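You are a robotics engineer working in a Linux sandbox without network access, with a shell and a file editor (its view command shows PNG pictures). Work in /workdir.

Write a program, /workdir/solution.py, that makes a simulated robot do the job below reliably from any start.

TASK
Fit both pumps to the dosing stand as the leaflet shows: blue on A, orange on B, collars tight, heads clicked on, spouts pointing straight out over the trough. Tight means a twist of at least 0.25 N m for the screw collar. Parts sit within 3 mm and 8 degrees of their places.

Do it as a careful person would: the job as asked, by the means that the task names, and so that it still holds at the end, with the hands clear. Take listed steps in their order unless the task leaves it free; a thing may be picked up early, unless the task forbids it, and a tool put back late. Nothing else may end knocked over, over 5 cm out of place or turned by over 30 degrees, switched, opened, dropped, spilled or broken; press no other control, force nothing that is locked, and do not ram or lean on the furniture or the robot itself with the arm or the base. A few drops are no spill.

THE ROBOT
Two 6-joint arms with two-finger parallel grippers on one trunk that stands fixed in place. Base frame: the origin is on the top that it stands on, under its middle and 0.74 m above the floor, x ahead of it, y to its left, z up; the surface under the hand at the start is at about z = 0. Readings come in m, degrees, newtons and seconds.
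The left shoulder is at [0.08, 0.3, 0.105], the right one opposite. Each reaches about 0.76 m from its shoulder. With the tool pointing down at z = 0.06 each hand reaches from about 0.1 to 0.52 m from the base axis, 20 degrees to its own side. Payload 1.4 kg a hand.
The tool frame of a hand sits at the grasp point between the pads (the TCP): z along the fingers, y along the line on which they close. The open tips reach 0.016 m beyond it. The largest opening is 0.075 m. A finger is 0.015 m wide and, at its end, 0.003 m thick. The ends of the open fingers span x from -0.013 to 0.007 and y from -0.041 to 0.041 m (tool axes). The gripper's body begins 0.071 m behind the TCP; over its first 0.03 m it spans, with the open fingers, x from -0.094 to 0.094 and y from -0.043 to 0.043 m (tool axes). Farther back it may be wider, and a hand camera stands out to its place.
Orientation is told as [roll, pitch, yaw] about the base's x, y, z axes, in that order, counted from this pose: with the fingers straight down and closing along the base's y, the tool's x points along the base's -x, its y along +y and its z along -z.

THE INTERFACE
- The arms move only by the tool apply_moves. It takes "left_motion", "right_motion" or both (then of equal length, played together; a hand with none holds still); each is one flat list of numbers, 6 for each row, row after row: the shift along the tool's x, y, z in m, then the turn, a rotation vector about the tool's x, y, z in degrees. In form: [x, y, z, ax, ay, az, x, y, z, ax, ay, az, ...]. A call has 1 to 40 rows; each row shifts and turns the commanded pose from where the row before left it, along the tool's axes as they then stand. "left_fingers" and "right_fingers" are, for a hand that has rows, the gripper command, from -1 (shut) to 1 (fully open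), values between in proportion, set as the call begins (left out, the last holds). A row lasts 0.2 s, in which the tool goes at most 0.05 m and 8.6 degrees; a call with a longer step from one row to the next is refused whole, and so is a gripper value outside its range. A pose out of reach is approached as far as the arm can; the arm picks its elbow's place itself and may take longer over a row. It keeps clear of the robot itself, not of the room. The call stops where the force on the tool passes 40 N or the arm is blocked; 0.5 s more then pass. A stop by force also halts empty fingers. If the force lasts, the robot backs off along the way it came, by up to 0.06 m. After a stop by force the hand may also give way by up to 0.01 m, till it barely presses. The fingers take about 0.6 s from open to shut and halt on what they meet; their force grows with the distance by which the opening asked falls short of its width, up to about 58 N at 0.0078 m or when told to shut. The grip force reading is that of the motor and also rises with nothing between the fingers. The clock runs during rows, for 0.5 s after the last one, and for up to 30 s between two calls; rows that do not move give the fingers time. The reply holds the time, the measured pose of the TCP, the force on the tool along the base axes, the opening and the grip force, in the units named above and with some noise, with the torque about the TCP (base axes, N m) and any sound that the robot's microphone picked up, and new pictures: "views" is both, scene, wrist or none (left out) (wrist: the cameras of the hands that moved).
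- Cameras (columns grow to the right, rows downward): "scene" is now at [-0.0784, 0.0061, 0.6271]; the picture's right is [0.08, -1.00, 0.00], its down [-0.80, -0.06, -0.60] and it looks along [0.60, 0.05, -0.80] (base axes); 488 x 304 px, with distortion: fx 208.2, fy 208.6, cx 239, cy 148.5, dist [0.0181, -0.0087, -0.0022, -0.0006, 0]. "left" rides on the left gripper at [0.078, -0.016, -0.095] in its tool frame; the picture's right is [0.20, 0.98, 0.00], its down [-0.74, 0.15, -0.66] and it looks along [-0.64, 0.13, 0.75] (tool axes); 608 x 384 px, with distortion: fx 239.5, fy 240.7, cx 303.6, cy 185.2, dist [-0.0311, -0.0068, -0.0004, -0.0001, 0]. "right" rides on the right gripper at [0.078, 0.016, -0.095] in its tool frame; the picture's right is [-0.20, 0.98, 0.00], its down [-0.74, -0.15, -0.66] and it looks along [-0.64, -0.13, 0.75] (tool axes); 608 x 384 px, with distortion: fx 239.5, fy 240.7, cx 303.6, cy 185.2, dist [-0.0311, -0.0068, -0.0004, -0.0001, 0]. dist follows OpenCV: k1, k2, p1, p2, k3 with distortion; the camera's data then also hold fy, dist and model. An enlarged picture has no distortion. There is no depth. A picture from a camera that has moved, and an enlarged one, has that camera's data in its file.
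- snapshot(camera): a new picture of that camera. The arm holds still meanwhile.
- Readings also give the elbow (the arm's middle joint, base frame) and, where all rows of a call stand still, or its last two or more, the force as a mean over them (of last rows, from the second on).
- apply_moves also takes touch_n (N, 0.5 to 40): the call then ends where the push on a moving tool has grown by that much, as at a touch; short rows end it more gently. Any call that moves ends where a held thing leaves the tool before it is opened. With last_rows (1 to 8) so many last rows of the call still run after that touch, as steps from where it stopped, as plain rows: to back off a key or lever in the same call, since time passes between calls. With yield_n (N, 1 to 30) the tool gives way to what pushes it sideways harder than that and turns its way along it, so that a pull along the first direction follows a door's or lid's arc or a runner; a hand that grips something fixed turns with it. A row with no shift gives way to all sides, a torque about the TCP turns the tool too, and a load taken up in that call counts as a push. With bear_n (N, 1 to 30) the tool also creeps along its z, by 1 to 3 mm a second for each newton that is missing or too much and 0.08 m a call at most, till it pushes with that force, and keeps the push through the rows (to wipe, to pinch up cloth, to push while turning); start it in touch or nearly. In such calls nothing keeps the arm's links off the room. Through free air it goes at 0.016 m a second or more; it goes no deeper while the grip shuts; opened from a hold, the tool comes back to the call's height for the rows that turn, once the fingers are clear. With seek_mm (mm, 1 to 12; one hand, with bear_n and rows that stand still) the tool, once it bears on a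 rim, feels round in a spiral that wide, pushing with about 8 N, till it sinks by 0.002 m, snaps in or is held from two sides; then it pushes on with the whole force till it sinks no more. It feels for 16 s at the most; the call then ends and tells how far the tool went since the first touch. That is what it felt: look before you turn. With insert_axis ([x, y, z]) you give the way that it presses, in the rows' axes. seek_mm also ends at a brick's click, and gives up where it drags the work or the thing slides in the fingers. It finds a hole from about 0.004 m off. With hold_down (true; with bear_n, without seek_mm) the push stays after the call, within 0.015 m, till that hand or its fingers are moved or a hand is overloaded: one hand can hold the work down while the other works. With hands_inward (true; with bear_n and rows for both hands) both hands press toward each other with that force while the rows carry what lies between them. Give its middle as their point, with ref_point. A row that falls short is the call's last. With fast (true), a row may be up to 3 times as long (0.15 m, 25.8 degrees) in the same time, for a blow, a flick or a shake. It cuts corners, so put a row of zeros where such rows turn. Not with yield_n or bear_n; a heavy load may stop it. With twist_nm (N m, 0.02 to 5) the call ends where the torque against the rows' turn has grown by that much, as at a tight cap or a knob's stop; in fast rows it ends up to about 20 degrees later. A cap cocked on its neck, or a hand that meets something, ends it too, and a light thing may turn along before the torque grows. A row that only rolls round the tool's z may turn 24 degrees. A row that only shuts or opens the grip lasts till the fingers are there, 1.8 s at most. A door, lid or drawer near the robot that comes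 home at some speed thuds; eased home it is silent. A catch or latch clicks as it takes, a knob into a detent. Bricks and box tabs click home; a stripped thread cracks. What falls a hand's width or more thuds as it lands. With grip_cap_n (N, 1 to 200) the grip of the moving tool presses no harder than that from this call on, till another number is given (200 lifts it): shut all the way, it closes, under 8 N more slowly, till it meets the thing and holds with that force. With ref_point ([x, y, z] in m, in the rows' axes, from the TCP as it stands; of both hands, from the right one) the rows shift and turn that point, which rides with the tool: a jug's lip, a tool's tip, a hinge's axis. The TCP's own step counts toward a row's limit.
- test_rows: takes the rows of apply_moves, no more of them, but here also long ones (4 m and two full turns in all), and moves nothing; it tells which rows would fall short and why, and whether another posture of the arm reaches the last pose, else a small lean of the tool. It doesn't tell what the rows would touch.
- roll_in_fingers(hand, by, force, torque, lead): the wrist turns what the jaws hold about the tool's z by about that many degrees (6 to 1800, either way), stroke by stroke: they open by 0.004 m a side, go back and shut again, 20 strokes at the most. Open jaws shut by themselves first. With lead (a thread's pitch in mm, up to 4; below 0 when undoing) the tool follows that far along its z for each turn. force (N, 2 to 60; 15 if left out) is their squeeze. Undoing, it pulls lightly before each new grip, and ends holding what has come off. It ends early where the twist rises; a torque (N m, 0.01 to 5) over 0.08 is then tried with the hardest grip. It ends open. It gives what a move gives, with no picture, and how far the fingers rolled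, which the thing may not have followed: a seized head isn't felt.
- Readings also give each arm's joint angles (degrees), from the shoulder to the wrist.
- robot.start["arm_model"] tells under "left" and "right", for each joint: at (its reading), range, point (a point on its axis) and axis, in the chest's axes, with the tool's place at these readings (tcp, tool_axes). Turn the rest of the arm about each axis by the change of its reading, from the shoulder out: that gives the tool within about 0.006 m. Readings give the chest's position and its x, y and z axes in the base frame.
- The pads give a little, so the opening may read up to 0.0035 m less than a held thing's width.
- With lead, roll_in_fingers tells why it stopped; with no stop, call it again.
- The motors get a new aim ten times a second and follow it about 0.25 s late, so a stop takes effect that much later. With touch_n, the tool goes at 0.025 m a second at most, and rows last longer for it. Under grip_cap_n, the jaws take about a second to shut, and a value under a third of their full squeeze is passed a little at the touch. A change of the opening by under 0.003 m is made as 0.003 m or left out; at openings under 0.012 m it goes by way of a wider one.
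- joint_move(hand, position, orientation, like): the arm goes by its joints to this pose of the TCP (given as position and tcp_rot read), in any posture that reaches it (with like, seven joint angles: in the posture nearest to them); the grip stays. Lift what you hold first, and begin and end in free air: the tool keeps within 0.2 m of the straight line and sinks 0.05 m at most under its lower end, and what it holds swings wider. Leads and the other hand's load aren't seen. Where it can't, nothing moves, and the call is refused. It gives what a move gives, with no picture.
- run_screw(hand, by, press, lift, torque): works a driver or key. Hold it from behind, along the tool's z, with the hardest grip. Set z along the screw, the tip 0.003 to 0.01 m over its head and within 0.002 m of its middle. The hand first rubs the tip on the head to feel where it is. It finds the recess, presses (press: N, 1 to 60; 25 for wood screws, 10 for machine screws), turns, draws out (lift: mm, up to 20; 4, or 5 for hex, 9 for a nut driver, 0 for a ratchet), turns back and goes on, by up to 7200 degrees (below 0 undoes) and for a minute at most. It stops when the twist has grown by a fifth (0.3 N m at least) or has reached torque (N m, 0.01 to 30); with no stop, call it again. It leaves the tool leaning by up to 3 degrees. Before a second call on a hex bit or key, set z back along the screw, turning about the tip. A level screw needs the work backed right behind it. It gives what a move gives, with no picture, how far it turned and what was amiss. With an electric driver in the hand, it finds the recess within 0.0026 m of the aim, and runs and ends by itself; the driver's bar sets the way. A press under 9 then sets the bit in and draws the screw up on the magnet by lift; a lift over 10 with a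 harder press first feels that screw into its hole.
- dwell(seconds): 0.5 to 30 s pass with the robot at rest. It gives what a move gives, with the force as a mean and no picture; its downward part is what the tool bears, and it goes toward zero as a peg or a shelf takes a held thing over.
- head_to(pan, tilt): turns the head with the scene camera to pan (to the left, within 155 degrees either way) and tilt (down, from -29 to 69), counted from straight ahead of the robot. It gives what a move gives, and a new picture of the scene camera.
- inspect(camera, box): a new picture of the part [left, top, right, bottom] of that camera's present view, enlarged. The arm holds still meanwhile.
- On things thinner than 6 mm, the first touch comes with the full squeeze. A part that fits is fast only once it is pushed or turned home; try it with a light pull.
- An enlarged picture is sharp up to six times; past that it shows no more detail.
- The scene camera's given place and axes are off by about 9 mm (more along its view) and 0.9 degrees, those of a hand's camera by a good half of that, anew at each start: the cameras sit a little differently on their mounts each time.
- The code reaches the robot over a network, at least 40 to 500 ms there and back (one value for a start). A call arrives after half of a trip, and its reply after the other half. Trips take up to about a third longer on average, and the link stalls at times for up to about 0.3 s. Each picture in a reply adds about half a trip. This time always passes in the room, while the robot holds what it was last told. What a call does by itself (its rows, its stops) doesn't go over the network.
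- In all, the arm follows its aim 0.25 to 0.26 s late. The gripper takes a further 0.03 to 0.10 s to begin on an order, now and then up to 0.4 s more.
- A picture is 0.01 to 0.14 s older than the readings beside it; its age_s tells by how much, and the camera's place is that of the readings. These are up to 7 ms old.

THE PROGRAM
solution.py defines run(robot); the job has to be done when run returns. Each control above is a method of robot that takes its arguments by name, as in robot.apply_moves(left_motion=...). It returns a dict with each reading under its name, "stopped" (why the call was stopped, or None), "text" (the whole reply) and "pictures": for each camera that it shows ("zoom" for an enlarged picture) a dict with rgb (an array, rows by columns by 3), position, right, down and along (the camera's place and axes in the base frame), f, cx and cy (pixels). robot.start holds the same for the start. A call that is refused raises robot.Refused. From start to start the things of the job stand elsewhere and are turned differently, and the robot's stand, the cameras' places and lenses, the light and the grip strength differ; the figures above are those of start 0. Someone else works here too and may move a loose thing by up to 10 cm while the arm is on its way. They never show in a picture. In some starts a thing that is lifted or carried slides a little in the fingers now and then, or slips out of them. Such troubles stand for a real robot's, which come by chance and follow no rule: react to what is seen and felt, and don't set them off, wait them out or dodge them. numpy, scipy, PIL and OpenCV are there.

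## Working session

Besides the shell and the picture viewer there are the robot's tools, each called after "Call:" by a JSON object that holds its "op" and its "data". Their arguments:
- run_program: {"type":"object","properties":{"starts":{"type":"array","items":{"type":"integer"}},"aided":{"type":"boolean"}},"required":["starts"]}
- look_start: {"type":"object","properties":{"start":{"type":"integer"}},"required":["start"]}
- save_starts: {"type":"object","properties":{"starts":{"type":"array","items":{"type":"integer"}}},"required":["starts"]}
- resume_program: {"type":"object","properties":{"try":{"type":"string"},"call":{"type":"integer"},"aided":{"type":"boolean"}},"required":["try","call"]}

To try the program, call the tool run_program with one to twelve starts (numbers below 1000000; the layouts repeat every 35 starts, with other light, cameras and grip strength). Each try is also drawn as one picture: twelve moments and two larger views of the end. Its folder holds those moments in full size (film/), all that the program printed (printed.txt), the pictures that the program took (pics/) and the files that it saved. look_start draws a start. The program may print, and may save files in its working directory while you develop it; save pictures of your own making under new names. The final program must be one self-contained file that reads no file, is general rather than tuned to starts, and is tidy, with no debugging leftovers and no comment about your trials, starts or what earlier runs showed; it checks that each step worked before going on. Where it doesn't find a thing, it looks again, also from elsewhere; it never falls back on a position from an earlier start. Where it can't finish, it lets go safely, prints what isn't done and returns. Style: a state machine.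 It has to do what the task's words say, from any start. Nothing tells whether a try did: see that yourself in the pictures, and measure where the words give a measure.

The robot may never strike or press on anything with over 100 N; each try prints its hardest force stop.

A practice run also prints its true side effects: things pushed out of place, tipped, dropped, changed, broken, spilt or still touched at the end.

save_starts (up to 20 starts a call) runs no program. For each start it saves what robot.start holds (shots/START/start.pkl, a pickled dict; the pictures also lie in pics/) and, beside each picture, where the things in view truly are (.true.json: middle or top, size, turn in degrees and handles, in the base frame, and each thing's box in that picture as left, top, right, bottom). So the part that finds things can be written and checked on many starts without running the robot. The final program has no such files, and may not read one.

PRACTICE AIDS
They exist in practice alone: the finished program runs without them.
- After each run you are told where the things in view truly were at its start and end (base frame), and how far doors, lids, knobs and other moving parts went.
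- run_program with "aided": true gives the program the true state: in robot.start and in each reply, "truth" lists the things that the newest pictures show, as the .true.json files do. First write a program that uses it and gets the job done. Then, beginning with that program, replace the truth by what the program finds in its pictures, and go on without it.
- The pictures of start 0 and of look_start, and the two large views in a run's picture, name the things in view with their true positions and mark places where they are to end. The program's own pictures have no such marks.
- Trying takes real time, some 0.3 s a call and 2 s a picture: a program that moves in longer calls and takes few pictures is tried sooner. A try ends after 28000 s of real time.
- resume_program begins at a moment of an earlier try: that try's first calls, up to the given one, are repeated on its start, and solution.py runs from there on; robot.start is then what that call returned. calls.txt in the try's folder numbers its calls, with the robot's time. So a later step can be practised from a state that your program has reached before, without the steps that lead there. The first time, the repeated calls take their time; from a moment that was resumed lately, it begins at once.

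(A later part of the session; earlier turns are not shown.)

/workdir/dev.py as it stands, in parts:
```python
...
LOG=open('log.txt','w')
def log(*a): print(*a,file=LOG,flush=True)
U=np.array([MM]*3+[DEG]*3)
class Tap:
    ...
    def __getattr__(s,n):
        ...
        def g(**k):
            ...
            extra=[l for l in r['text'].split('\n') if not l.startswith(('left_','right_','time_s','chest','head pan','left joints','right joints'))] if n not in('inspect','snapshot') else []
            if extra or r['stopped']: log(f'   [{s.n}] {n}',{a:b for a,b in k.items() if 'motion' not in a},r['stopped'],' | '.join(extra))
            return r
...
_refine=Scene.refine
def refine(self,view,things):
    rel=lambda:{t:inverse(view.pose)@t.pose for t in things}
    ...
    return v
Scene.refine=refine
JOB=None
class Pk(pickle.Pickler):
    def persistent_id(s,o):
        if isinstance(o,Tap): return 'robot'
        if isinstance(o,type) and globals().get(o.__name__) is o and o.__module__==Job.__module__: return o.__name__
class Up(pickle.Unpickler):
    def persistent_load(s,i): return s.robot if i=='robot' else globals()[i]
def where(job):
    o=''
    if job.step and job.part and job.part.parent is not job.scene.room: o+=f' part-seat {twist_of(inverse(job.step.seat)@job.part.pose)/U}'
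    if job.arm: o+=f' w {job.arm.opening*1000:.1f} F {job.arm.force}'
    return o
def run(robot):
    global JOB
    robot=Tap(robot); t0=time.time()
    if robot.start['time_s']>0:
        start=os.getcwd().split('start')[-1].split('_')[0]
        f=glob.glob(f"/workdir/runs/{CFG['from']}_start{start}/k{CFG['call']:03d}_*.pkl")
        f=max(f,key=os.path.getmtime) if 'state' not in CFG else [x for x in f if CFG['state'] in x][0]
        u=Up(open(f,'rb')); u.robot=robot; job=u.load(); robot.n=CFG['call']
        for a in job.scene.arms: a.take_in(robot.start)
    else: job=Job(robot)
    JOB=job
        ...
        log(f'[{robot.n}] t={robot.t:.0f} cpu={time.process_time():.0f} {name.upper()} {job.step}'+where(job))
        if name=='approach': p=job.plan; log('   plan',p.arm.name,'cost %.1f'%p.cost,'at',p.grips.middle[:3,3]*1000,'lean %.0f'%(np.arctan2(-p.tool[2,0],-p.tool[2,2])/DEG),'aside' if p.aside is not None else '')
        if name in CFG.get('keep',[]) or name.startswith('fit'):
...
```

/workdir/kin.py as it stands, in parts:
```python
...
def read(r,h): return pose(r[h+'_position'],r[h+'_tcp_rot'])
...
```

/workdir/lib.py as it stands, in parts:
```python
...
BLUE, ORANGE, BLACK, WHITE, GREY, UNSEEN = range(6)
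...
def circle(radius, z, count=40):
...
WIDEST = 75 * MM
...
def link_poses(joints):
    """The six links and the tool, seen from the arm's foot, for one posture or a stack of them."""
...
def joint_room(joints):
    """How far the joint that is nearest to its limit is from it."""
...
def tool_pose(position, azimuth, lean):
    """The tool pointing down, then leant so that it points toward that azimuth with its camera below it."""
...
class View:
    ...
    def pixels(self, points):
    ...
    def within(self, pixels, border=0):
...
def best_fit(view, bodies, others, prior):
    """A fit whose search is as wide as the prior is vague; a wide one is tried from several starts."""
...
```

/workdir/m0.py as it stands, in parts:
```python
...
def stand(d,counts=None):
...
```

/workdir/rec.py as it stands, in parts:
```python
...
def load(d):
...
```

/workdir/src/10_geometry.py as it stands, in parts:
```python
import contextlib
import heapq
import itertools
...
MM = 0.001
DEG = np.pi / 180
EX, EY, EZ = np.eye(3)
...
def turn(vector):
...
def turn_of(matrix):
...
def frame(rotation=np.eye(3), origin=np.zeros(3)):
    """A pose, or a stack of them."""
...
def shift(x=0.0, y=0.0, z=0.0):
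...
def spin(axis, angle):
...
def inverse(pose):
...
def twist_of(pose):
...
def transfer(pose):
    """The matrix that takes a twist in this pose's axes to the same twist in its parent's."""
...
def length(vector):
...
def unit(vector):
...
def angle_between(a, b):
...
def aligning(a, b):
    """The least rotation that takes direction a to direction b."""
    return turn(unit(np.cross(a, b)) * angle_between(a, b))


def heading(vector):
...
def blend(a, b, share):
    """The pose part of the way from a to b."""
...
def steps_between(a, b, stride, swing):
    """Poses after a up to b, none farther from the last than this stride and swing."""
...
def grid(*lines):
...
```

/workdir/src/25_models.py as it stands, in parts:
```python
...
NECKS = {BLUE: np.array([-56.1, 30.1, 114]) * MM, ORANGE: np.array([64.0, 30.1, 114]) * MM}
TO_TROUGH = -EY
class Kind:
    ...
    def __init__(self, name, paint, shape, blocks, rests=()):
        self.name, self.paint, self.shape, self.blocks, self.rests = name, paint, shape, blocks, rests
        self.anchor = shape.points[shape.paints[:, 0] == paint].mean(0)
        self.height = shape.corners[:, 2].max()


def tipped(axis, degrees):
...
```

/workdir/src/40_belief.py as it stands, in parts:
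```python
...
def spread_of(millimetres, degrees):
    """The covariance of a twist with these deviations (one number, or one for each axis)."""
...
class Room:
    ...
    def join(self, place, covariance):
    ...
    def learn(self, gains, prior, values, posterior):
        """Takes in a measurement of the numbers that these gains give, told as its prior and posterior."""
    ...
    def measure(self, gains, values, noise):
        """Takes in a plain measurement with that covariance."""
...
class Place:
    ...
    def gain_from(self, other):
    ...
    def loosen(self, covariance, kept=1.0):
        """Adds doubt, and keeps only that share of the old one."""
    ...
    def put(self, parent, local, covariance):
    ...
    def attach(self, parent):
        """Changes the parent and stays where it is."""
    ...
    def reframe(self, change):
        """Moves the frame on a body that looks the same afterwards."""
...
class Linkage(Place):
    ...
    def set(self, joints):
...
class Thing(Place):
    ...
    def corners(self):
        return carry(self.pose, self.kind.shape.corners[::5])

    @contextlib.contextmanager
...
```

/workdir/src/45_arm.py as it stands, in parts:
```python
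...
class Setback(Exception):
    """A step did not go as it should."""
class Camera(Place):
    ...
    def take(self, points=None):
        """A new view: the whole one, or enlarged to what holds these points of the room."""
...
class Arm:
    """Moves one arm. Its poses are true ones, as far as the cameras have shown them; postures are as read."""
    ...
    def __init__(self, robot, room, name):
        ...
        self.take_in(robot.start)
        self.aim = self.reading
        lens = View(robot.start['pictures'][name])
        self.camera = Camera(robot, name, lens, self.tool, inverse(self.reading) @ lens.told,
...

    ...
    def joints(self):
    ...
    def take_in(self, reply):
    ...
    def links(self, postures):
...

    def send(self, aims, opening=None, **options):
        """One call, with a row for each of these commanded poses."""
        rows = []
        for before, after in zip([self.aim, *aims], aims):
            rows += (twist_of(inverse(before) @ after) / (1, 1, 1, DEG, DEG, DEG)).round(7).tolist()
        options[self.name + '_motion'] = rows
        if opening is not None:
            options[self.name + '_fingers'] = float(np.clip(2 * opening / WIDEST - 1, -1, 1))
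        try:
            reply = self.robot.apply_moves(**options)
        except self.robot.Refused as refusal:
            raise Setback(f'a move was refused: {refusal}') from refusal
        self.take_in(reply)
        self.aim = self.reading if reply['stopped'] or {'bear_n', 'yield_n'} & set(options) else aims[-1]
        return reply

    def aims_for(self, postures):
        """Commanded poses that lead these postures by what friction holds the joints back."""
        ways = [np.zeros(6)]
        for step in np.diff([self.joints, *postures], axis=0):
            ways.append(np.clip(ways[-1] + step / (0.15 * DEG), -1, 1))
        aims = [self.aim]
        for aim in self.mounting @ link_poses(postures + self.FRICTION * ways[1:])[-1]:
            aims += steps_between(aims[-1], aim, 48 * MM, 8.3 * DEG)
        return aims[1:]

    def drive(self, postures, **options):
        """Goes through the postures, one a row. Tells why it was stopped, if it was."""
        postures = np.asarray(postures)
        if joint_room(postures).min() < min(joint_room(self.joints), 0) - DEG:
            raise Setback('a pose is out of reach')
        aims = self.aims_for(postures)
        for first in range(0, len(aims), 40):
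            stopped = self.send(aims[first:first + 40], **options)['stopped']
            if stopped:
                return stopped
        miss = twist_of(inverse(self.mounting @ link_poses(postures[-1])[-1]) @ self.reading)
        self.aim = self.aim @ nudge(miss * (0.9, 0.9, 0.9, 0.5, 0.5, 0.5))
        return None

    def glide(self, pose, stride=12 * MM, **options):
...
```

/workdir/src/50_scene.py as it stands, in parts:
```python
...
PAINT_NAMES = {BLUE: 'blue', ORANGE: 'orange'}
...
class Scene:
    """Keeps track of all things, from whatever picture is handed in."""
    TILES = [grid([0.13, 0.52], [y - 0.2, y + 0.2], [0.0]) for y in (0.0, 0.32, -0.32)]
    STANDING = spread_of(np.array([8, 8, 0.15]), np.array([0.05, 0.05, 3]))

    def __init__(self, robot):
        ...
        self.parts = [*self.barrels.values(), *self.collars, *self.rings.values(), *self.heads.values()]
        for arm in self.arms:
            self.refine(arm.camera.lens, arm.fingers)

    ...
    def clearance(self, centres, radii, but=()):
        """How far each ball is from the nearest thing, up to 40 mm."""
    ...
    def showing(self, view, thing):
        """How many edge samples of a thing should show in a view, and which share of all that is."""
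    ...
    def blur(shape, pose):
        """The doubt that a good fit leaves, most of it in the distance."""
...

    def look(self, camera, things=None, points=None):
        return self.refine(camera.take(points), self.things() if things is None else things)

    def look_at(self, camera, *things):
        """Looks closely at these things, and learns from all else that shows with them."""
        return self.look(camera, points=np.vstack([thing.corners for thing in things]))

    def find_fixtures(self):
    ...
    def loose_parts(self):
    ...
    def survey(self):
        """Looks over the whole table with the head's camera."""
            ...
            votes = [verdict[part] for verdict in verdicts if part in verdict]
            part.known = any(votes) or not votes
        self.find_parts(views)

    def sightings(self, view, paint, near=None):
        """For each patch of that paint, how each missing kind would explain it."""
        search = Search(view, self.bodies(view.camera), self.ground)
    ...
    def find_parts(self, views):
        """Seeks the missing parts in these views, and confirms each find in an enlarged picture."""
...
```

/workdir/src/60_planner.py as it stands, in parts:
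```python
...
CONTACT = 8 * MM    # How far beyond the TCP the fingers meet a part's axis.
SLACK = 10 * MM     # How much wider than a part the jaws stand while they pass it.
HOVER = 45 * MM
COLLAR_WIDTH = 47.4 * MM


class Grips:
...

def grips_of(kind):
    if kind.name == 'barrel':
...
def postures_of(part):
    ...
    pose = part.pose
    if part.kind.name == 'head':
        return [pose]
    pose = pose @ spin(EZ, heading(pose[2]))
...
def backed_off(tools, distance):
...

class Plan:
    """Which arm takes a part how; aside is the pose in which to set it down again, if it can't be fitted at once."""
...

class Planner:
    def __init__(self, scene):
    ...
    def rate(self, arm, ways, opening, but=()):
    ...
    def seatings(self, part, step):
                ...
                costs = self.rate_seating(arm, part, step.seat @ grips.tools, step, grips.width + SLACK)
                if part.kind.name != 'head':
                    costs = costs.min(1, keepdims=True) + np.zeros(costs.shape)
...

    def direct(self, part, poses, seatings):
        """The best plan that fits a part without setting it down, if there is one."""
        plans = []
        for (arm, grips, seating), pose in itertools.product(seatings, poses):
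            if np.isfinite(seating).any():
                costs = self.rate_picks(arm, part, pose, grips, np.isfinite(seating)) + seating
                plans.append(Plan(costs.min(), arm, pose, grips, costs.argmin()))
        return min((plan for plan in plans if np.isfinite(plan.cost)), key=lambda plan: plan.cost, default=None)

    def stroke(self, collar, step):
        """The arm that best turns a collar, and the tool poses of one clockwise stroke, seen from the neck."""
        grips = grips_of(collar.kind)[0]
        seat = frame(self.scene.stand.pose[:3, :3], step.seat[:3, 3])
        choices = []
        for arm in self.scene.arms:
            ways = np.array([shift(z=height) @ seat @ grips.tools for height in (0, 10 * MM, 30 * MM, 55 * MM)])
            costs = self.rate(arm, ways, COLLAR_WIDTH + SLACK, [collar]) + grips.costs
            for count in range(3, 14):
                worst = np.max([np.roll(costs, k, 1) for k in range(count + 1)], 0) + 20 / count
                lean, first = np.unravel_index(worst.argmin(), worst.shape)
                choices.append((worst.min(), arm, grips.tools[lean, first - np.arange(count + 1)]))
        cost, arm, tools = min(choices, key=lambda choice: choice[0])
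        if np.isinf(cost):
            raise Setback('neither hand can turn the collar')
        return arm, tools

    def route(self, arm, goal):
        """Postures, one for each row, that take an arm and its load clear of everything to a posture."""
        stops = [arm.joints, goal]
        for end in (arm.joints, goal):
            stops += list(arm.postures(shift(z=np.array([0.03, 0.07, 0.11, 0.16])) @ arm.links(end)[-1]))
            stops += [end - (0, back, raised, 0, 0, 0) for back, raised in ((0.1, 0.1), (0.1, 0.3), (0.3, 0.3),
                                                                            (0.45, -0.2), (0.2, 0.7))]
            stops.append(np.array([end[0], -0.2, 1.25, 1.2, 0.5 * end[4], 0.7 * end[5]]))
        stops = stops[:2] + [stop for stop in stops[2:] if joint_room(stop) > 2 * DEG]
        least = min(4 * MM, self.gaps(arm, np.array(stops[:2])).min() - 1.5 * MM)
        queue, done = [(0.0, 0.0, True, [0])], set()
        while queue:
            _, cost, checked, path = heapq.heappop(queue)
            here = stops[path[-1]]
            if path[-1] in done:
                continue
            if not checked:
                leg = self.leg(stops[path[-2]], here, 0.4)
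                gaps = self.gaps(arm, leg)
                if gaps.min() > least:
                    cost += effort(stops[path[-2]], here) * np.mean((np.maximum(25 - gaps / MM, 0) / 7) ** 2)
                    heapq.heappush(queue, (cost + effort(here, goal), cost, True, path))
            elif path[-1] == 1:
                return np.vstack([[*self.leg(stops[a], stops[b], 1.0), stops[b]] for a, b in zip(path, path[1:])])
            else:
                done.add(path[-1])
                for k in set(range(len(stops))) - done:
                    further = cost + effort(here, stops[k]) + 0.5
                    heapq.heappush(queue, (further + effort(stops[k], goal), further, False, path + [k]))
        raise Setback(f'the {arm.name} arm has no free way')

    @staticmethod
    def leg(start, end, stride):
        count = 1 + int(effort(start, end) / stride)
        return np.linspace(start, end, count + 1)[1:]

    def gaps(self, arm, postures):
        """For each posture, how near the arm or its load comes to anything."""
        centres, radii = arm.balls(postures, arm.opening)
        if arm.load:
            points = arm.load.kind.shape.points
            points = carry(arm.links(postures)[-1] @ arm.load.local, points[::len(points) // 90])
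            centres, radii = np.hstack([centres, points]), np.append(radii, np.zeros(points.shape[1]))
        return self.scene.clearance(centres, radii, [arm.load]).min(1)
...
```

```bash
cd /workdir; cp -r src src_old1; python3 - <<'E'
p='src/45_arm.py'; s=open(p).read()
a=s.index("    def send(self")
s=s[:a]+'''    def send(self, aims, opening=None, **options):
        """One call, with a row for each of these commanded poses. Only a stop on twist is no setback."""
        rows = []
        for before, after in zip([self.aim, *aims], aims):
            rows += (twist_of(inverse(before) @ after) / (1, 1, 1, DEG, DEG, DEG)).round(7).tolist()
        options[self.name + '_motion'] = rows
        if opening is not None:
            options[self.name + '_fingers'] = float(np.clip(2 * opening / WIDEST - 1, -1, 1))
        try:
            reply = self.robot.apply_moves(**options)
        except self.robot.Refused as refusal:
            raise Setback(f'a move was refused: {refusal}') from refusal
        self.take_in(reply)
        self.aim = self.reading if reply['stopped'] or {'bear_n', 'yield_n'} & set(options) else aims[-1]
        if reply['stopped'] and 'twist_nm' not in options:
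            raise Setback(reply['stopped'])
        return reply

    def aims_for(self, postures):
        """Commanded poses that lead these postures by what friction and weight hold the joints back."""
        ways = [np.zeros(6)]
        for step in np.diff([self.joints, *postures], axis=0):
            ways.append(np.clip(ways[-1] + step / (0.15 * DEG), -1, 1))
        aims = [self.aim]
        for aim in self.mounting @ link_poses(postures + self.FRICTION * ways[1:] + self.trim)[-1]:
            aims += steps_between(aims[-1], aim, 48 * MM, 8.3 * DEG)
        return aims[1:]

    def drive(self, postures, free=True, **options):
        """Goes through the postures, one a row, and tells whether to the end. In free air it learns its lag."""
        postures = np.asarray(postures)
        if joint_room(postures).min() < min(joint_room(self.joints), 0) - DEG:
            raise Setback('a pose is out of reach')
        self.trim = self.trim * np.exp(-length(postures[-1] - self.joints))
        aims = self.aims_for(postures)
        for first in range(0, len(aims), 40):
            if self.send(aims[first:first + 40], **options)['stopped']:
                return False
        if free:
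            lag = postures[-1] - self.joints
            self.trim = self.trim + 0.8 * lag / max(np.abs(lag).max() / (0.6 * DEG), 1)
        return True

    def glide(self, pose, stride=12 * MM, free=True):
        """Takes the tool straight to that pose."""
        self.drive(self.postures(np.array(steps_between(self.tool.pose, pose, stride, 4 * DEG))), free)

    def settle(self, pose, tolerance=0.8 * MM, point=np.zeros(3)):
        """Glides there, and again, until that point of the tool is close enough; height counts less."""
        for attempt in range(8):
            miss = length((carry(pose, point) - carry(self.tool.pose, point)) * (1, 1, 0.6))
            tilt = length(turn_of(inverse(pose) @ self.tool.pose))
            if max(miss / tolerance, tilt / DEG) < 1 + 0.3 * max(attempt - 3, 0):
                return
            if attempt > 2 and miss > 5 * MM:
                raise Setback(f'something holds the {self.name} hand back')
            self.glide(pose)

    def relax(self):
        """Stops pressing on whatever the hand has met."""
        self.send(steps_between(self.aim, self.reading, 10 * MM, 4 * DEG))

    def set_jaws(self, opening, force=200):
        self.send([self.aim] * 2, opening, grip_cap_n=force)
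'''
s=s.replace("        self.aim = self.reading\n        lens","        self.aim, self.trim = self.reading, np.zeros(6)\n        lens")
open(p,'w').write(s)

p='src/25_models.py'; s=open(p).read()
s=s.replace("""        self.height = shape.corners[:, 2].max()
""","""        self.height = shape.corners[:, 2].max()
        self.cloud = shape.points[np.unique(np.rint(shape.points / (6 * MM)), axis=0, return_index=True)[1]]
""")
open(p,'w').write(s)

p='src/50_scene.py'; s=open(p).read()
a=s.index("    def refine(self"); b=s.index("    @staticmethod\n    def blur")
s=s[:a]+'''    def fit(self, view, things, play=0.0):
        """Fits things to a view as far as the doubt about them, and this play, lets them move."""
        to_camera = inverse(view.pose)
        bodies = [(thing.kind.shape, to_camera @ thing.pose) for thing in things]
        others = [(shape, to_camera @ pose) for shape, pose in self.bodies(view.camera, things)]
        gains = np.vstack([thing.gain_from(view.camera) for thing in things])
        prior = gains @ self.room.covariance @ gains.T + block_diag(*[self.blur(*body) + play for body in bodies])
        return gains, prior, best_fit(view, bodies, others, prior)

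    def refine(self, view, things):
        """Learns from where these things show. Tells, for each that is in view, whether it was found."""
        shares = {thing: self.showing(view, thing) for thing in things}
        tracked = [thing for thing in things if shares[thing][0] >= 25]
        missed = []
        while tracked:
            gains, prior, fit = self.fit(view, tracked)
            if fit.support.min() >= 0.6:
                self.room.learn(gains, prior, fit.twists, fit.covariance)
                break
            missed.append(tracked.pop(fit.support.argmin()))
        return {thing: thing in tracked or self.retrace(view, thing)
                for thing in things if thing in tracked or (thing in missed and shares[thing][1] > 0.3)}

    def retrace(self, view, thing):
        """Seeks a thing close to where it was, as if it had been nudged."""
        play = self.STANDING if thing in self.fixtures else thing.play(4, 10)
        gains, prior, fit = self.fit(view, [thing], play)
        if fit.support[0] < 0.78 or fit.hits[0] < 25:
            return False
        thing.loosen(play)
        self.room.learn(gains, prior, fit.twists, fit.covariance)
        return True

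'''+s[b:]
s=s.replace('''    def look(self, camera, things=None, points=None):
        return self.refine(camera.take(points), self.things() if things is None else things)

    def look_at(self, camera, *things):
        """Looks closely at these things, and learns from all else that shows with them."""
        return self.look(camera, points=np.vstack([thing.corners for thing in things]))
''','''    def look(self, camera, points=None):
        """Looks at these points, or all round, and learns from whatever shows."""
        return self.refine(camera.take(points), self.things())

    def in_sight(self, camera, pose):
        """Which spots of the table a camera sees well from that pose."""
        points, rays = carry(inverse(pose), self.SPOTS), pose[:3, 3] - self.SPOTS
        seen = (camera.lens.within(camera.lens.pixels(points), 20) & (points[:, 2] > 0.03)
                & (rays[:, 2] > 0.5 * length(rays)))
        passed = self.SPOTS[seen] + rays[seen] / rays[seen, 2:] * np.linspace(0.015, 0.08, 5)[:, None, None]
        seen[seen] = (self.clearance(passed, 0.0, self.parts) > 10 * MM).all(0)
        return seen

    def search(self, camera):
        """Looks all round with that camera, also for what is missing."""
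        view = camera.take()
        self.refine(view, self.things())
        self.unseen[self.in_sight(camera, camera.pose)] *= 0.1
        self.find_parts([view])
''')
s=s.replace('''    STANDING = spread''','''    SPOTS = grid(np.arange(0.1, 0.56, 0.03), np.arange(-0.54, 0.55, 0.03), [0.015])
    STANDING = spread''')
s=s.replace('''        for arm in self.arms:
            self.refine(arm.camera.lens''','''        self.unseen = np.ones(len(self.SPOTS))
        for arm in self.arms:
            self.refine(arm.camera.lens''')
s=s.replace('''            part.known = any(votes) or not votes
        self.find_parts(views)
''','''            part.known = any(votes) or not votes
        self.find_parts(views)
        self.unseen[:] = 1.0
        self.search(self.camera)
''')
open(p,'w').write(s)

p='src/40_belief.py'; s=open(p).read()
s=s.replace('''        return carry(self.pose, self.kind.shape.corners[::5])
''','''        return carry(self.pose, self.kind.cloud)

    def play(self, millimetres, degrees):
        """The covariance of a move by about this much; a round part's turn about its axis doesn't count."""
        return spread_of(millimetres, np.multiply(degrees, (1, 1, not self.kind.round)))
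''')
open(p,'w').write(s)
p='src/25_models.py'; s=open(p).read()
s=s.replace("""        self.anchor = shape""","""        self.round = name in ('barrel', 'collar', 'ring')
        self.anchor = shape""")
open(p,'w').write(s)

p='src/60_planner.py'; s=open(p).read()
s=s.replace("""    if part.kind.name == 'head':
        return [pose]""","""    if not part.kind.round:
        return [pose]""").replace("if part.kind.name != 'head':","if part.kind.round:")
a=s.index("class Plan:"); b=s.index("class Planner:")
s=s[:a]+'''def ways_up(kind):
    """For each way in which a part may be set down, the directions in it that can then point up."""
    if kind.name == 'head':
        return [rest[2:] for rest, _, _ in kind.rests[:3]]
    rolls = spin(EZ, Grips.AZIMUTHS)[:, :3, :3]
    if kind.name == 'barrel':
        return [rolls @ kind.rests[0][0][2]]
    return [EZ[None], -EZ[None] if kind.name == 'ring' else rolls @ EX]


class Plan:
    """Which arm takes a part that has this pose, and the tool's pose on the part."""

    def __init__(self, cost, arm, pose, grips, tool):
        self.cost, self.arm, self.pose, self.grips, self.tool = cost, arm, pose, grips, tool


'''+s[b:]
a=s.index("    def direct(self"); b=s.index("    def stroke(self")
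s=s[:a]+'''    def direct(self, part, poses, seatings):
        """The best plan that fits a part without setting it down, if there is one."""
        plans = []
        for (arm, grips, seating), pose in itertools.product(seatings, poses):
            if np.isfinite(seating).any():
                costs = self.rate_picks(arm, part, pose, grips, np.isfinite(seating)) + seating
                plans.append(Plan(costs.min(), arm, pose, grips, grips.tools.reshape(-1, 4, 4)[costs.argmin()]))
        return min((plan for plan in plans if np.isfinite(plan.cost)), key=lambda plan: plan.cost, default=None)

    def picks(self, part):
        """All plans that take a part up, whether or not they can fit it."""
        plans = []
        for arm, grips, pose in itertools.product(self.scene.arms, grips_of(part.kind), postures_of(part)):
            costs = self.rate_picks(arm, part, pose, grips, np.ones(grips.costs.shape, bool))
            able = np.isfinite(costs)
            plans += [Plan(cost, arm, pose, grips, tool) for cost, tool in zip(costs[able], grips.tools[able])]
        return plans

    def layings(self, part, plan, up):
        """Where a part, so held, can be set down with that side up: cost, pose at letting go, and at rest."""
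        easy = plan.tool[:3, :3] @ EASY_UP
        tilt = np.clip(angle_between(up, easy) - 25 * DEG, 0, 25 * DEG) * (abs(up[2]) > 0.9)
        resting = frame(aligning(up, EZ))
        held = spin(unit(np.cross(resting[:3, :3] @ easy, EZ)), tilt) @ resting
        x, y, yaw = grid(np.arange(0.14, 0.5, 0.04), np.arange(-0.52, 0.53, 0.04), np.arange(0, 360, 30) * DEG).T
        places = shift(x, y) @ spin(EZ, yaw)
        cloud = part.kind.cloud - part.kind.anchor
        footprint = carry(resting, cloud)[::len(cloud) // 20] * (1, 1, 0)
        footprint = carry(places, footprint + unit(footprint) * 12 * MM)
        ground = self.scene.ground(footprint)
        room = self.scene.clearance(footprint + EZ * (ground[..., None] + 25 * MM), 0.0, [part]).min(1)
        places = (shift(z=ground[:, 0]) @ places)[(np.ptp(ground, axis=1) == 0) & (room > 21 * MM)]
        held, resting = (places @ shift(z=-carry(pose, cloud)[:, 2].min()) @ pose @ frame(origin=-part.kind.anchor)
                         for pose in (held, resting))
        ways = np.array([backed_off(held @ plan.tool, distance) for distance in (MM, HOVER)])
        costs = (plan.cost + self.rate(plan.arm, ways, plan.grips.width + SLACK, [part]) + (tilt / (20 * DEG)) ** 2
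                 + 2 * length(held[:, :2, 3] - part.pose[:2, 3]))
        return [(costs[k], plan, held[k], resting[k]) for k in np.flatnonzero(np.isfinite(costs))]

    def aside(self, part, plans, seatings):
        """Of these plans, the best for setting a part down where it can be taken better: cost, plan and poses."""
        layings = []
        for arm, ups in itertools.product(self.scene.arms, ways_up(part.kind)):
            ranked = []
            for plan in plans:
                angles = angle_between(ups, plan.tool[:3, :3] @ EASY_UP)
                if plan.arm is arm and angles.min() < 70 * DEG:
                    ranked.append((plan.cost + (angles.min() / (20 * DEG)) ** 2, plan, ups[angles.argmin()]))
            for _, plan, up in sorted(ranked, key=lambda entry: entry[0])[:3]:
                layings += self.layings(part, plan, up)
        layings.sort(key=lambda laying: laying[0])
        best = (np.inf, None, None, None)
        for cost, plan, held, resting in layings[:40] + layings[40::1 + len(layings) // 120]:
            if cost + 1 < best[0]:
                onward = self.direct(part, [resting], seatings)
                cost += onward.cost if onward else 40 - 10 * resting[2, 2]
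                best = min(best, (cost, plan, held, resting), key=lambda laying: laying[0])
        return best

    def vantage(self, arms):
        """The arm, and the pose for it, whose camera shows most of what has been seen least."""
        x, y, z, azimuth, lean = grid([0.15, 0.25, 0.35, 0.45], np.arange(-0.05, 0.5, 0.1), [0.19, 0.23],
                                      np.arange(-150, 151, 30) * DEG, np.array([-10, 10, 25]) * DEG).T
        choices = []
        for arm in arms:
            poses = tool_pose(np.stack([x, y * arm.side, z], 1), azimuth, lean)
            poses = poses[joint_room(arm.postures(poses)) > 8 * DEG]
            postures = arm.postures(poses)
            for pose in poses[(self.gaps(arm, postures) > 35 * MM) & (np.abs(postures[:, 4]) < 30 * DEG)]:
                seen = self.scene.in_sight(arm.camera, pose @ arm.camera.local)
                choices.append((self.scene.unseen[seen].sum(), arm, pose))
        return max(choices, key=lambda choice: choice[0])[1:]

    def way_up(self, arm):
        """The pose to which a hand best lifts what it has just taken."""
        start = arm.tool.pose
        ends = frame(origin=np.vstack([np.zeros(3), circle(10 * MM, 0, 8)])) @ backed_off(start, HOVER)
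        gaps = [self.gaps(arm, arm.postures(np.array([blend(start, end, share) for end in ends])))
                for share in (0.4, 0.7, 1.0)]
        return ends[np.argmax(np.where(joint_room(arm.postures(ends)) > 0, np.minimum(gaps, 6 * MM).sum(0), -1))]

'''+s[b:]
a=s.index("    def route(self"); b=s.index("    @staticmethod\n    def leg")
s=s[:a]+'''    def route(self, arm, goal):
        """Postures, one for each row, that take an arm and its load clear of everything to a posture."""
        stops = [arm.joints, goal]
        for end in (arm.joints, goal):
            lifts = np.vstack([grid([0], [0], [0.03, 0.07, 0.11, 0.16]), circle(0.035, 0.015, 5), circle(0.05, 0.09, 5)])
            stops += list(arm.postures(frame(origin=lifts) @ arm.links(end)[-1]))
            stops += [end - (0, back, raised, 0, 0, 0) for back, raised in ((0.1, 0.1), (0.1, 0.3), (0.3, 0.3),
                                                                            (0.45, -0.2), (0.2, 0.7))]
            stops.append(np.array([end[0], -0.2, 1.25, 1.2, 0.5 * end[4], 0.7 * end[5]]))
        stops = stops[:2] + [stop for stop in stops[2:] if joint_room(stop) > 2 * DEG]
        if joint_room(goal) > 0:
            for berth, widening in ((15 * MM, 0.12), (5 * MM, 0.03), (2 * MM, 0.0)):
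                path = self.path(arm, stops, berth, widening)
                if path:
                    return np.vstack([[*self.leg(a, b, 1.0), b] for a, b in zip(path, path[1:])])
        raise Setback(f'the {arm.name} arm has no free way')

    def path(self, arm, stops, berth, widening):
        """The best way over these stops from the first to the second; its berth widens from what the ends have."""
        ends = np.array(stops[:2])
        places, margins = arm.links(ends)[-1][:, None, :3, 3], self.gaps(arm, ends)[:, None] - 2 * MM
        queue, done = [(0.0, 0.0, True, [0])], set()
        while queue:
            _, cost, checked, path = heapq.heappop(queue)
            here = stops[path[-1]]
            if path[-1] in done:
                continue
            if not checked:
                leg = self.leg(stops[path[-2]], here, 0.4)
                gaps = self.gaps(arm, leg)
                needed = (margins + widening * length(arm.links(leg)[-1][:, :3, 3] - places)).min(0)
                if (gaps > np.minimum(needed, berth)).all():
                    cost += effort(stops[path[-2]], here) * np.mean((np.maximum(25 - gaps / MM, 0) / 10) ** 2)
                    heapq.heappush(queue, (cost + effort(here, stops[1]), cost, True, path))
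            elif path[-1] == 1:
                return [stops[k] for k in path]
            else:
                done.add(path[-1])
                for k in set(range(len(stops))) - done:
                    further = cost + effort(here, stops[k]) + 0.5
                    heapq.heappush(queue, (further + effort(stops[k], stops[1]), further, False, path + [k]))
        return None

'''+s[b:]
s=s.replace('''            points = arm.load.kind.shape.points
            points = carry(arm.links(postures)[-1] @ arm.load.local, points[::len(points) // 90])
''','''            points = carry(arm.links(postures)[-1] @ arm.load.local, arm.load.kind.cloud)
''')
s=s.replace('''COLLAR_WIDTH = 47.4 * MM
''','''COLLAR_WIDTH = 47.4 * MM
EASY_UP = tool_pose(np.zeros(3), 0.0, 15 * DEG)[2, :3]    # What points up, in the axes of a tool at ease.
''')
s=s.replace("def grips_of(kind):","@functools.cache\ndef grips_of(kind):")
open(p,'w').write(s)
p='src/10_geometry.py'; s=open(p).read()
s=s.replace("import heapq","import functools\nimport heapq")
s=s.replace('''    return turn(unit(np.cross(a, b)) * angle_between(a, b))''','''    return turn(unit(np.cross(a + 1e-6 * EX, b)) * angle_between(a, b))''')
open(p,'w').write(s)
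E
cat > src/70_job.py <<'E'
# ---------------------------------------------------------------- the job

# For each kind of part: the height of its seat over the neck, and how far above that it comes clear.
SEATS = {'barrel': (0.0, 97 * MM), 'collar': (-13 * MM, 72.5 * MM), 'ring': (7 * MM, 52.5 * MM),
         'head': (49.8 * MM, 10 * MM)}
THREAD_DEPTH = 9 * MM
PIN_LENGTH = 9.5 * MM


class Step:
    """One line of the leaflet: a part of this kind goes on the pump of this paint."""

    def __init__(self, scene, name, paint):
        self.name, self.paint = name, paint
        self.choices = [part for part in scene.parts if part.kind.name == name and part.kind.paint in (paint, BLACK)]
        self.barrel = scene.barrels[paint]
        self.base = scene.stand if name == 'barrel' else self.barrel
        height, self.entry = SEATS[name]
        self.local = (frame(origin=NECKS[paint]) @ spin(EZ, heading(TO_TROUGH)) if name == 'barrel'
                      else shift(z=height))
        self.part = None
        self.done = False
        self.setbacks = self.regrips = self.searches = 0
        self.doubted = set()

    @property
    def seat(self):
        return self.base.pose @ self.local

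    def __str__(self):
        return f'the {self.name} of the {PAINT_NAMES[self.paint]} pump'


class Job:
    """A state machine: each state is a method that returns the next one."""

    def __init__(self, robot):
        self.scene = Scene(robot)
        self.planner = Planner(self.scene)
        self.steps = [Step(self.scene, name, paint) for name in SEATS for paint in PAINT_NAMES]
        self.step, self.arm = self.steps[0], self.scene.arms[0]
        self.part = self.plan = self.stroke = None
        self.state = self.begin

    def advance(self):
        try:
            self.state = self.state()
        except Setback as setback:
            print(f'Setback with {self.step}: {setback}')
            self.step.setbacks += 1
            self.state = self.recover if self.step.setbacks <= 8 else self.give_up

    # Finding and choosing

    def begin(self):
        for arm in self.scene.arms:
            arm.glide(tool_pose((0.36, 0.3 * arm.side, 0.2), 0, 20 * DEG), 25 * MM)
            self.park(arm)
        self.scene.survey()
        for arm in self.scene.arms:
            self.search_with([arm])
            self.search_with([arm])
        return self.choose

    def search(self):
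        self.step.searches += 1
        if self.step.searches % 5 == 0:
            raise Setback('it is nowhere to be seen')
        self.search_with(self.scene.arms)
        return self.choose

    def choose(self):
        if all(step.done for step in self.steps):
            return self.finish
        self.step = step = next(step for step in self.steps if not step.done)
        if not self.scene.stand.known:
            raise Setback('the stand is nowhere to be seen')
        if step.part:
            self.part = step.part
            return self.take_collar
        parts = [part for part in step.choices if part in self.scene.loose_parts()]
        if not parts:
            return self.search
        options = []
        for part in parts:
            seatings = self.planner.seatings(part, step)
            plan = self.planner.direct(part, postures_of(part), seatings)
            if plan:
                options.append((plan.cost, part, plan))
            if not plan or plan.cost > 5:
                cost, plan, _, _ = self.planner.aside(part, self.planner.picks(part), seatings)
                options.append((cost + 2, part, plan))
        _, self.part, self.plan = min(options, key=lambda option: option[0])
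        if self.plan is None:
            raise Setback('neither hand can take it')
        self.arm = self.plan.arm
        self.part.reframe(inverse(self.part.pose) @ self.plan.pose)
        return self.approach

    # Taking and carrying

    def approach(self):
        arm, part, plan = self.arm, self.part, self.plan
        arm.set_jaws(plan.grips.width + SLACK)
        self.travel(arm, backed_off(part.pose @ plan.tool, HOVER))
        self.heed(self.scene.look(arm.camera))
        self.heed(self.scene.look(arm.camera, part.corners), part)
        arm.settle(backed_off(part.pose @ plan.tool, 25 * MM), 2 * MM)
        return self.grasp

    def grasp(self):
        arm, part, plan = self.arm, self.part, self.plan
        arm.settle(part.pose @ plan.tool, 2 * MM)
        self.heed(self.scene.look(arm.camera, part.corners))
        arm.settle(part.pose @ plan.tool, MM)
        arm.set_jaws(0, 30)
        if abs(arm.opening - plan.grips.width) > 5 * MM:
            part.known = False
            raise Setback('the jaws did not close on it')
        part.attach(arm.tool)
        arm.load = part
        arm.glide(self.planner.way_up(arm), 8 * MM)
        self.find_in_hand(2.5, 6.0)
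        return self.carry

    def carry(self):
        arm, part, step = self.arm, self.part, self.step
        turns = spin(EZ, np.arange(0, 360 if part.kind.round else 1, 5) * DEG)
        costs = self.planner.rate_seating(arm, part, step.seat @ inverse(part.local @ turns), step,
                                          self.plan.grips.width + SLACK)
        if not self.plan.grips.for_fitting or costs.min() > 4 + self.plan.cost:
            return self.set_aside
        part.reframe(turns[costs.argmin()])
        self.travel(arm, self.tool_over_seat(step.entry + 10 * MM))
        self.find_in_hand(1.0, 3.0)
        self.heed(self.scene.look(arm.camera))
        return getattr(self, 'fit_' + step.name)

    def set_aside(self):
        self.step.regrips += 1
        if self.step.regrips > 6:
            return self.give_up
        self.lay_down(self.planner.seatings(self.part, self.step))
        return self.choose if self.part.known else self.review

    # Fitting

    def fit_barrel(self):
        arm = self.arm
        arm.settle(self.tool_over_seat(103 * MM), 2 * MM, self.point_of_part(-97 * MM))
        self.watch()
        arm.settle(self.tool_over_seat(101 * MM), 2 * MM, self.point_of_part(-97 * MM))
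        if not self.lower_to(58 * MM, 8 * MM):
            raise Setback('the dip tube does not go in')
        self.watch(False)
        arm.settle(self.tool_over_seat(48 * MM), MM, self.point_of_part(-42 * MM))
        if not (self.lower_to(25 * MM, 10 * MM) and self.lower_to(1 * MM, 20 * MM)):
            raise Setback('it sticks in the neck')
        return self.release

    def fit_collar(self):
        self.thread_on_stem(17.8 * MM)
        self.lower_to(20 * MM)
        self.watch()
        self.arm.settle(self.tool_over_seat(15.5 * MM), MM, self.point_of_part(0.0))
        return self.release

    def fit_ring(self):
        self.thread_on_stem(0.0)
        self.lower_to(4 * MM)
        return self.release

    def fit_head(self):
        return None

    def release(self):
        arm, part, step = self.arm, self.part, self.step
        arm.relax()
        arm.set_jaws(self.plan.grips.width + SLACK)
        arm.load = None
        step.part = part
        part.put(step.base, step.local @ shift(z=THREAD_DEPTH * (step.name == 'collar')),
                 part.play(np.array([0.6, 0.6, 2.0]), 1.5))
        arm.glide(shift(z=HOVER) @ arm.tool.pose)
        self.watch()
        step.done = step.name != 'collar'
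        return self.choose

    # Screwing a collar down

    def take_collar(self):
        self.arm, self.stroke = self.planner.stroke(self.part, self.step)
        self.arm.set_jaws(COLLAR_WIDTH + SLACK)
        self.travel(self.arm, shift(z=HOVER) @ self.stroke_poses()[-1])
        self.watch()
        self.arm.glide(self.stroke_poses()[-1])
        return self.screw

    def screw(self):
        arm, part = self.arm, self.part
        self.scene.stand.loosen(spread_of(np.array([0.4, 0.4, 0]), np.array([0, 0, 0.2])))
        part.loosen(part.play(np.array([0.2, 0.2, 1.0]), 0.4))
        self.watch(False)
        arm.drive(arm.postures(self.stroke_poses()[::-1]))
        self.watch(False)
        poses = self.stroke_poses()
        arm.settle(poses[0], 1.2 * MM, EZ * CONTACT)
        arm.set_jaws(0, 40)
        left = self.height()
        poses = shift(z=-np.minimum(np.linspace(0, 1.2 * MM, len(poses)), max(left, 0))) @ poses
        swing = (6 if left > 2 * MM else 3.5) * DEG
        poses = [pose for a, b in zip(poses, poses[1:]) for pose in steps_between(a, b, 0.01, swing)]
        if not arm.drive(arm.postures(np.array(poses)), False, twist_nm=0.25):
            return self.tighten
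        arm.set_jaws(COLLAR_WIDTH + SLACK)
        return self.screw

    def tighten(self):
        arm, part = self.arm, self.part
        axis = inverse(arm.tool.pose) @ part.pose
        for _ in range(8):
            arm.send([arm.aim @ axis @ spin(EZ, -2 * DEG) @ inverse(axis)], 0, grip_cap_n=200)
            if arm.moment[2] > 0.65:
                break
        arm.relax()
        arm.set_jaws(COLLAR_WIDTH + SLACK)
        self.scene.stand.loosen(spread_of(np.array([1, 1, 0]), np.array([0, 0, 0.6])))
        part.loosen(part.play(np.array([0.2, 0.2, 1.0]), 0.4))
        arm.glide(shift(z=HOVER) @ arm.tool.pose)
        self.watch()
        self.step.done = True
        return self.choose

    # Setbacks and the end

    def recover(self):
        """Gets the hand clear of whatever it was doing."""
        arm, part = self.arm, self.arm.load
        arm.relax()
        if part and abs(arm.opening - self.plan.grips.width) > 0.4 * self.plan.grips.width:
            part.attach(self.scene.room)
            part.known, arm.load = False, None
        if not arm.load:
            arm.set_jaws(arm.opening + SLACK)
        for _ in range(5):
            higher = backed_off(arm.tool.pose, 25 * MM)
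            if self.planner.gaps(arm, arm.joints[None])[0] > 15 * MM or joint_room(arm.postures(higher)) < 0:
                break
            arm.glide(higher, 6 * MM, False)
        return self.review

    def review(self):
        """Looks everything over anew."""
        self.scene.find_fixtures()
        for arm in self.scene.arms:
            self.park(arm)
        self.scene.survey()
        if not self.arm.load:
            return self.choose
        self.find_in_hand(4.0, 15.0)
        return self.carry

    def give_up(self):
        with contextlib.suppress(Setback):
            self.recover()
            if self.arm.load:
                self.lay_down([])
            self.park(self.arm)
        print('Not done:', ', '.join(str(step) for step in self.steps if not step.done))

    def finish(self):
        for arm in self.scene.arms:
            self.park(arm)
        print('Both pumps are fitted.')

    # Helpers

    def tool_over_seat(self, height):
        return self.step.seat @ shift(z=height) @ inverse(self.part.local)

    def point_of_part(self, height):
        return carry(self.part.local, EZ * height)

    def height(self):
        """How far the part is above its seat."""
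        return (inverse(self.step.seat) @ self.part.pose)[2, 3]

    def stroke_poses(self):
        neck = self.scene.stand.pose @ frame(origin=NECKS[self.step.paint])
        return neck @ shift(z=carry(inverse(neck), self.part.pose[:3, 3])[2]) @ self.stroke

    def lower_to(self, height, shortfall=4 * MM):
        """Lowers the part toward its seat, and tells whether it got about there."""
        self.arm.glide(self.tool_over_seat(height), 4 * MM, False)
        return self.height() < height + shortfall

    def thread_on_stem(self, hole):
        """Brings the hole, which begins at that height in the part, over the pin and onto the stem."""
        arm, at_pin = self.arm, self.step.entry - hole
        arm.settle(self.tool_over_seat(self.step.entry + 4 * MM), 2 * MM, self.point_of_part(hole))
        for offset in np.vstack([np.zeros((2, 3)), circle(1.2 * MM, 0, 4)]):
            self.watch()
            aside = frame(origin=offset)
            if self.height() > at_pin:
                arm.settle(self.tool_over_seat(at_pin + 3 * MM), 1.2 * MM, self.point_of_part(hole))
            arm.settle(aside @ self.tool_over_seat(at_pin - PIN_LENGTH + 3 * MM), 0.5 * MM, self.point_of_part(hole))
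            arm.glide(aside @ self.tool_over_seat(at_pin - PIN_LENGTH - 9 * MM), 3 * MM, False)
            if self.height() < at_pin - PIN_LENGTH - 4 * MM:
                return
            arm.glide(self.tool_over_seat(at_pin - PIN_LENGTH + 3 * MM))
        raise Setback('it does not go onto the stem')

    def lay_down(self, seatings):
        """Sets the held part down on a free spot, if possible one from which it can be fitted."""
        arm, part, plan = self.arm, self.part, self.plan
        _, plan, held, resting = self.planner.aside(part, [Plan(0.0, arm, part.pose, plan.grips, inverse(part.local))],
                                                    seatings)
        if plan is None:
            raise Setback('there is no room to set it down')
        self.travel(arm, backed_off(held @ plan.tool, HOVER))
        self.find_in_hand(1.0, 3.0)
        self.heed(self.scene.look(arm.camera))
        arm.settle(shift(z=8 * MM) @ held @ inverse(part.local), 2 * MM)
        arm.glide(held @ inverse(part.local), 4 * MM, False)
        arm.set_jaws(plan.grips.width + SLACK)
        arm.load = None
        part.put(self.scene.room, resting, part.play(3, 6))
        arm.glide(backed_off(arm.tool.pose, HOVER), 8 * MM)
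        part.known = self.scene.look(arm.camera, part.corners).get(part, False)

    def slacken(self, millimetres, degrees):
        """Allows that the held part has slid or turned between the jaws by about this much."""
        arm, part, middle = self.arm, self.part, self.plan.grips.middle
        pivot = transfer(frame(origin=middle[:3, 3]))
        part.loosen(pivot @ part.play(millimetres, degrees) @ pivot.T)
        ends = carry(middle, [EZ * 0.01, -EZ * 0.01])
        across = part.local[1, :3]
        gains = np.hstack([[across, across], np.cross(ends, across)]) @ part.gain_from(arm.tool)
        self.scene.room.measure(gains, -carry(part.local, ends)[:, 1], np.eye(2) * (0.6 * MM) ** 2)

    def find_in_hand(self, millimetres, degrees):
        self.slacken(millimetres, degrees)
        self.heed(self.scene.refine(self.arm.camera.take(self.part.corners), [self.part]), self.part)

    def watch(self, also_from_head=True):
        """Looks closely at the part and the pump that it goes on."""
        if self.arm.load:
            self.slacken(0.5, 1.5)
        neck = self.scene.stand.pose @ frame(origin=NECKS[self.step.paint])
        points = np.vstack([self.part.corners, carry(neck, circle(0.025, -0.016))])
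        verdicts = {}
        for camera in [self.arm.camera] + [self.scene.camera] * also_from_head:
            for thing, found in self.scene.look(camera, points[points[:, 2] > 0.09]).items():
                verdicts[thing] = found or verdicts.get(thing, False)
        self.heed(verdicts)

    def heed(self, verdicts, needed=None):
        """A thing that wasn't found is a setback: always if it is needed, else once in a step."""
        missed = {thing for thing, found in verdicts.items() if not found} - self.step.doubted
        if needed and not verdicts.get(needed):
            missed.add(needed)
        self.step.doubted |= missed
        if missed:
            raise Setback('not found where expected: ' + ', '.join(sorted(thing.name for thing in missed)))

    def search_with(self, arms):
        self.arm, pose = self.planner.vantage(arms)
        self.travel(self.arm, pose)
        self.scene.search(self.arm.camera)

    def travel(self, arm, pose):
        for other in self.scene.arms:
            if other is not arm:
                self.park(other)
        arm.drive(self.planner.route(arm, arm.postures(pose)))

    def park(self, arm):
        pose = tool_pose((0.14, 0.56 * arm.side, 0.2), 72 * DEG * arm.side, 20 * DEG)
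        if length(arm.tool.pose[:3, 3] - pose[:3, 3]) > 0.04:
            arm.drive(self.planner.route(arm, arm.postures(pose)))


def run(robot):
    job = Job(robot)
    while job.state:
        job.advance()
E
python3 - <<'E'
p='/workdir/dev.py'; s=open(p).read()
s=s.replace(",'aside' if p.aside is not None else '')",")")
s=s.replace("JOB=None\n","""JOB=None
_print=print
def print(*a): _print(*a); log('PRINT',*a)
_settle=Arm.settle
def settle(self,pose,tolerance=0.8*MM,point=np.zeros(3)):
    n=self.robot.n
    try: _settle(self,pose,tolerance,point)
    finally:
        if self.robot.n-n>3: log(f'   [{self.robot.n}] settle x{self.robot.n-n} tol {tolerance*1000:.1f}',(carry(self.tool.pose,point)-carry(pose,point))*1000,'trim',self.trim/DEG*10,'F',self.force)
Arm.settle=settle
_retrace=Scene.retrace
def retrace(self,view,thing):
    a=thing.pose; r=_retrace(self,view,thing)
    if r: log('      retraced',thing.name,twist_of(inverse(a)@thing.pose)/U)
    return r
Scene.retrace=retrace
_glide=Arm.glide
def glide(self,pose,stride=12*MM,free=True):
    _glide(self,pose,stride,free)
    if not free: log(f'   [{self.robot.n}] felt miss',(self.tool.pose[:3,3]-pose[:3,3])*1000,where(JOB))
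Arm.glide=glide
""",1)
s=s.replace("def log(*a): print(*a,file=LOG,flush=True)","def log(*a): LOG.write(' '.join(map(str,a))+'\\n'); LOG.flush()")
s=s.replace("log(f'   [{s.n}] {n}',{a:b for a,b in k.items() if 'motion' not in a},r['stopped'],' | '.join(extra))","log(f'   [{s.n}] {n}',{a:b for a,b in k.items() if 'motion' not in a},' | '.join(extra).replace('; the commanded pose is now the measured one',''))")
open(p,'w').write(s)
E
echo '{"keep":["choose"],"stop":"choose"}' > cfg.json; python3 build.py dev.py; python3 -c "import lib"; python3 --version
```

```text
Python 3.13.15
```

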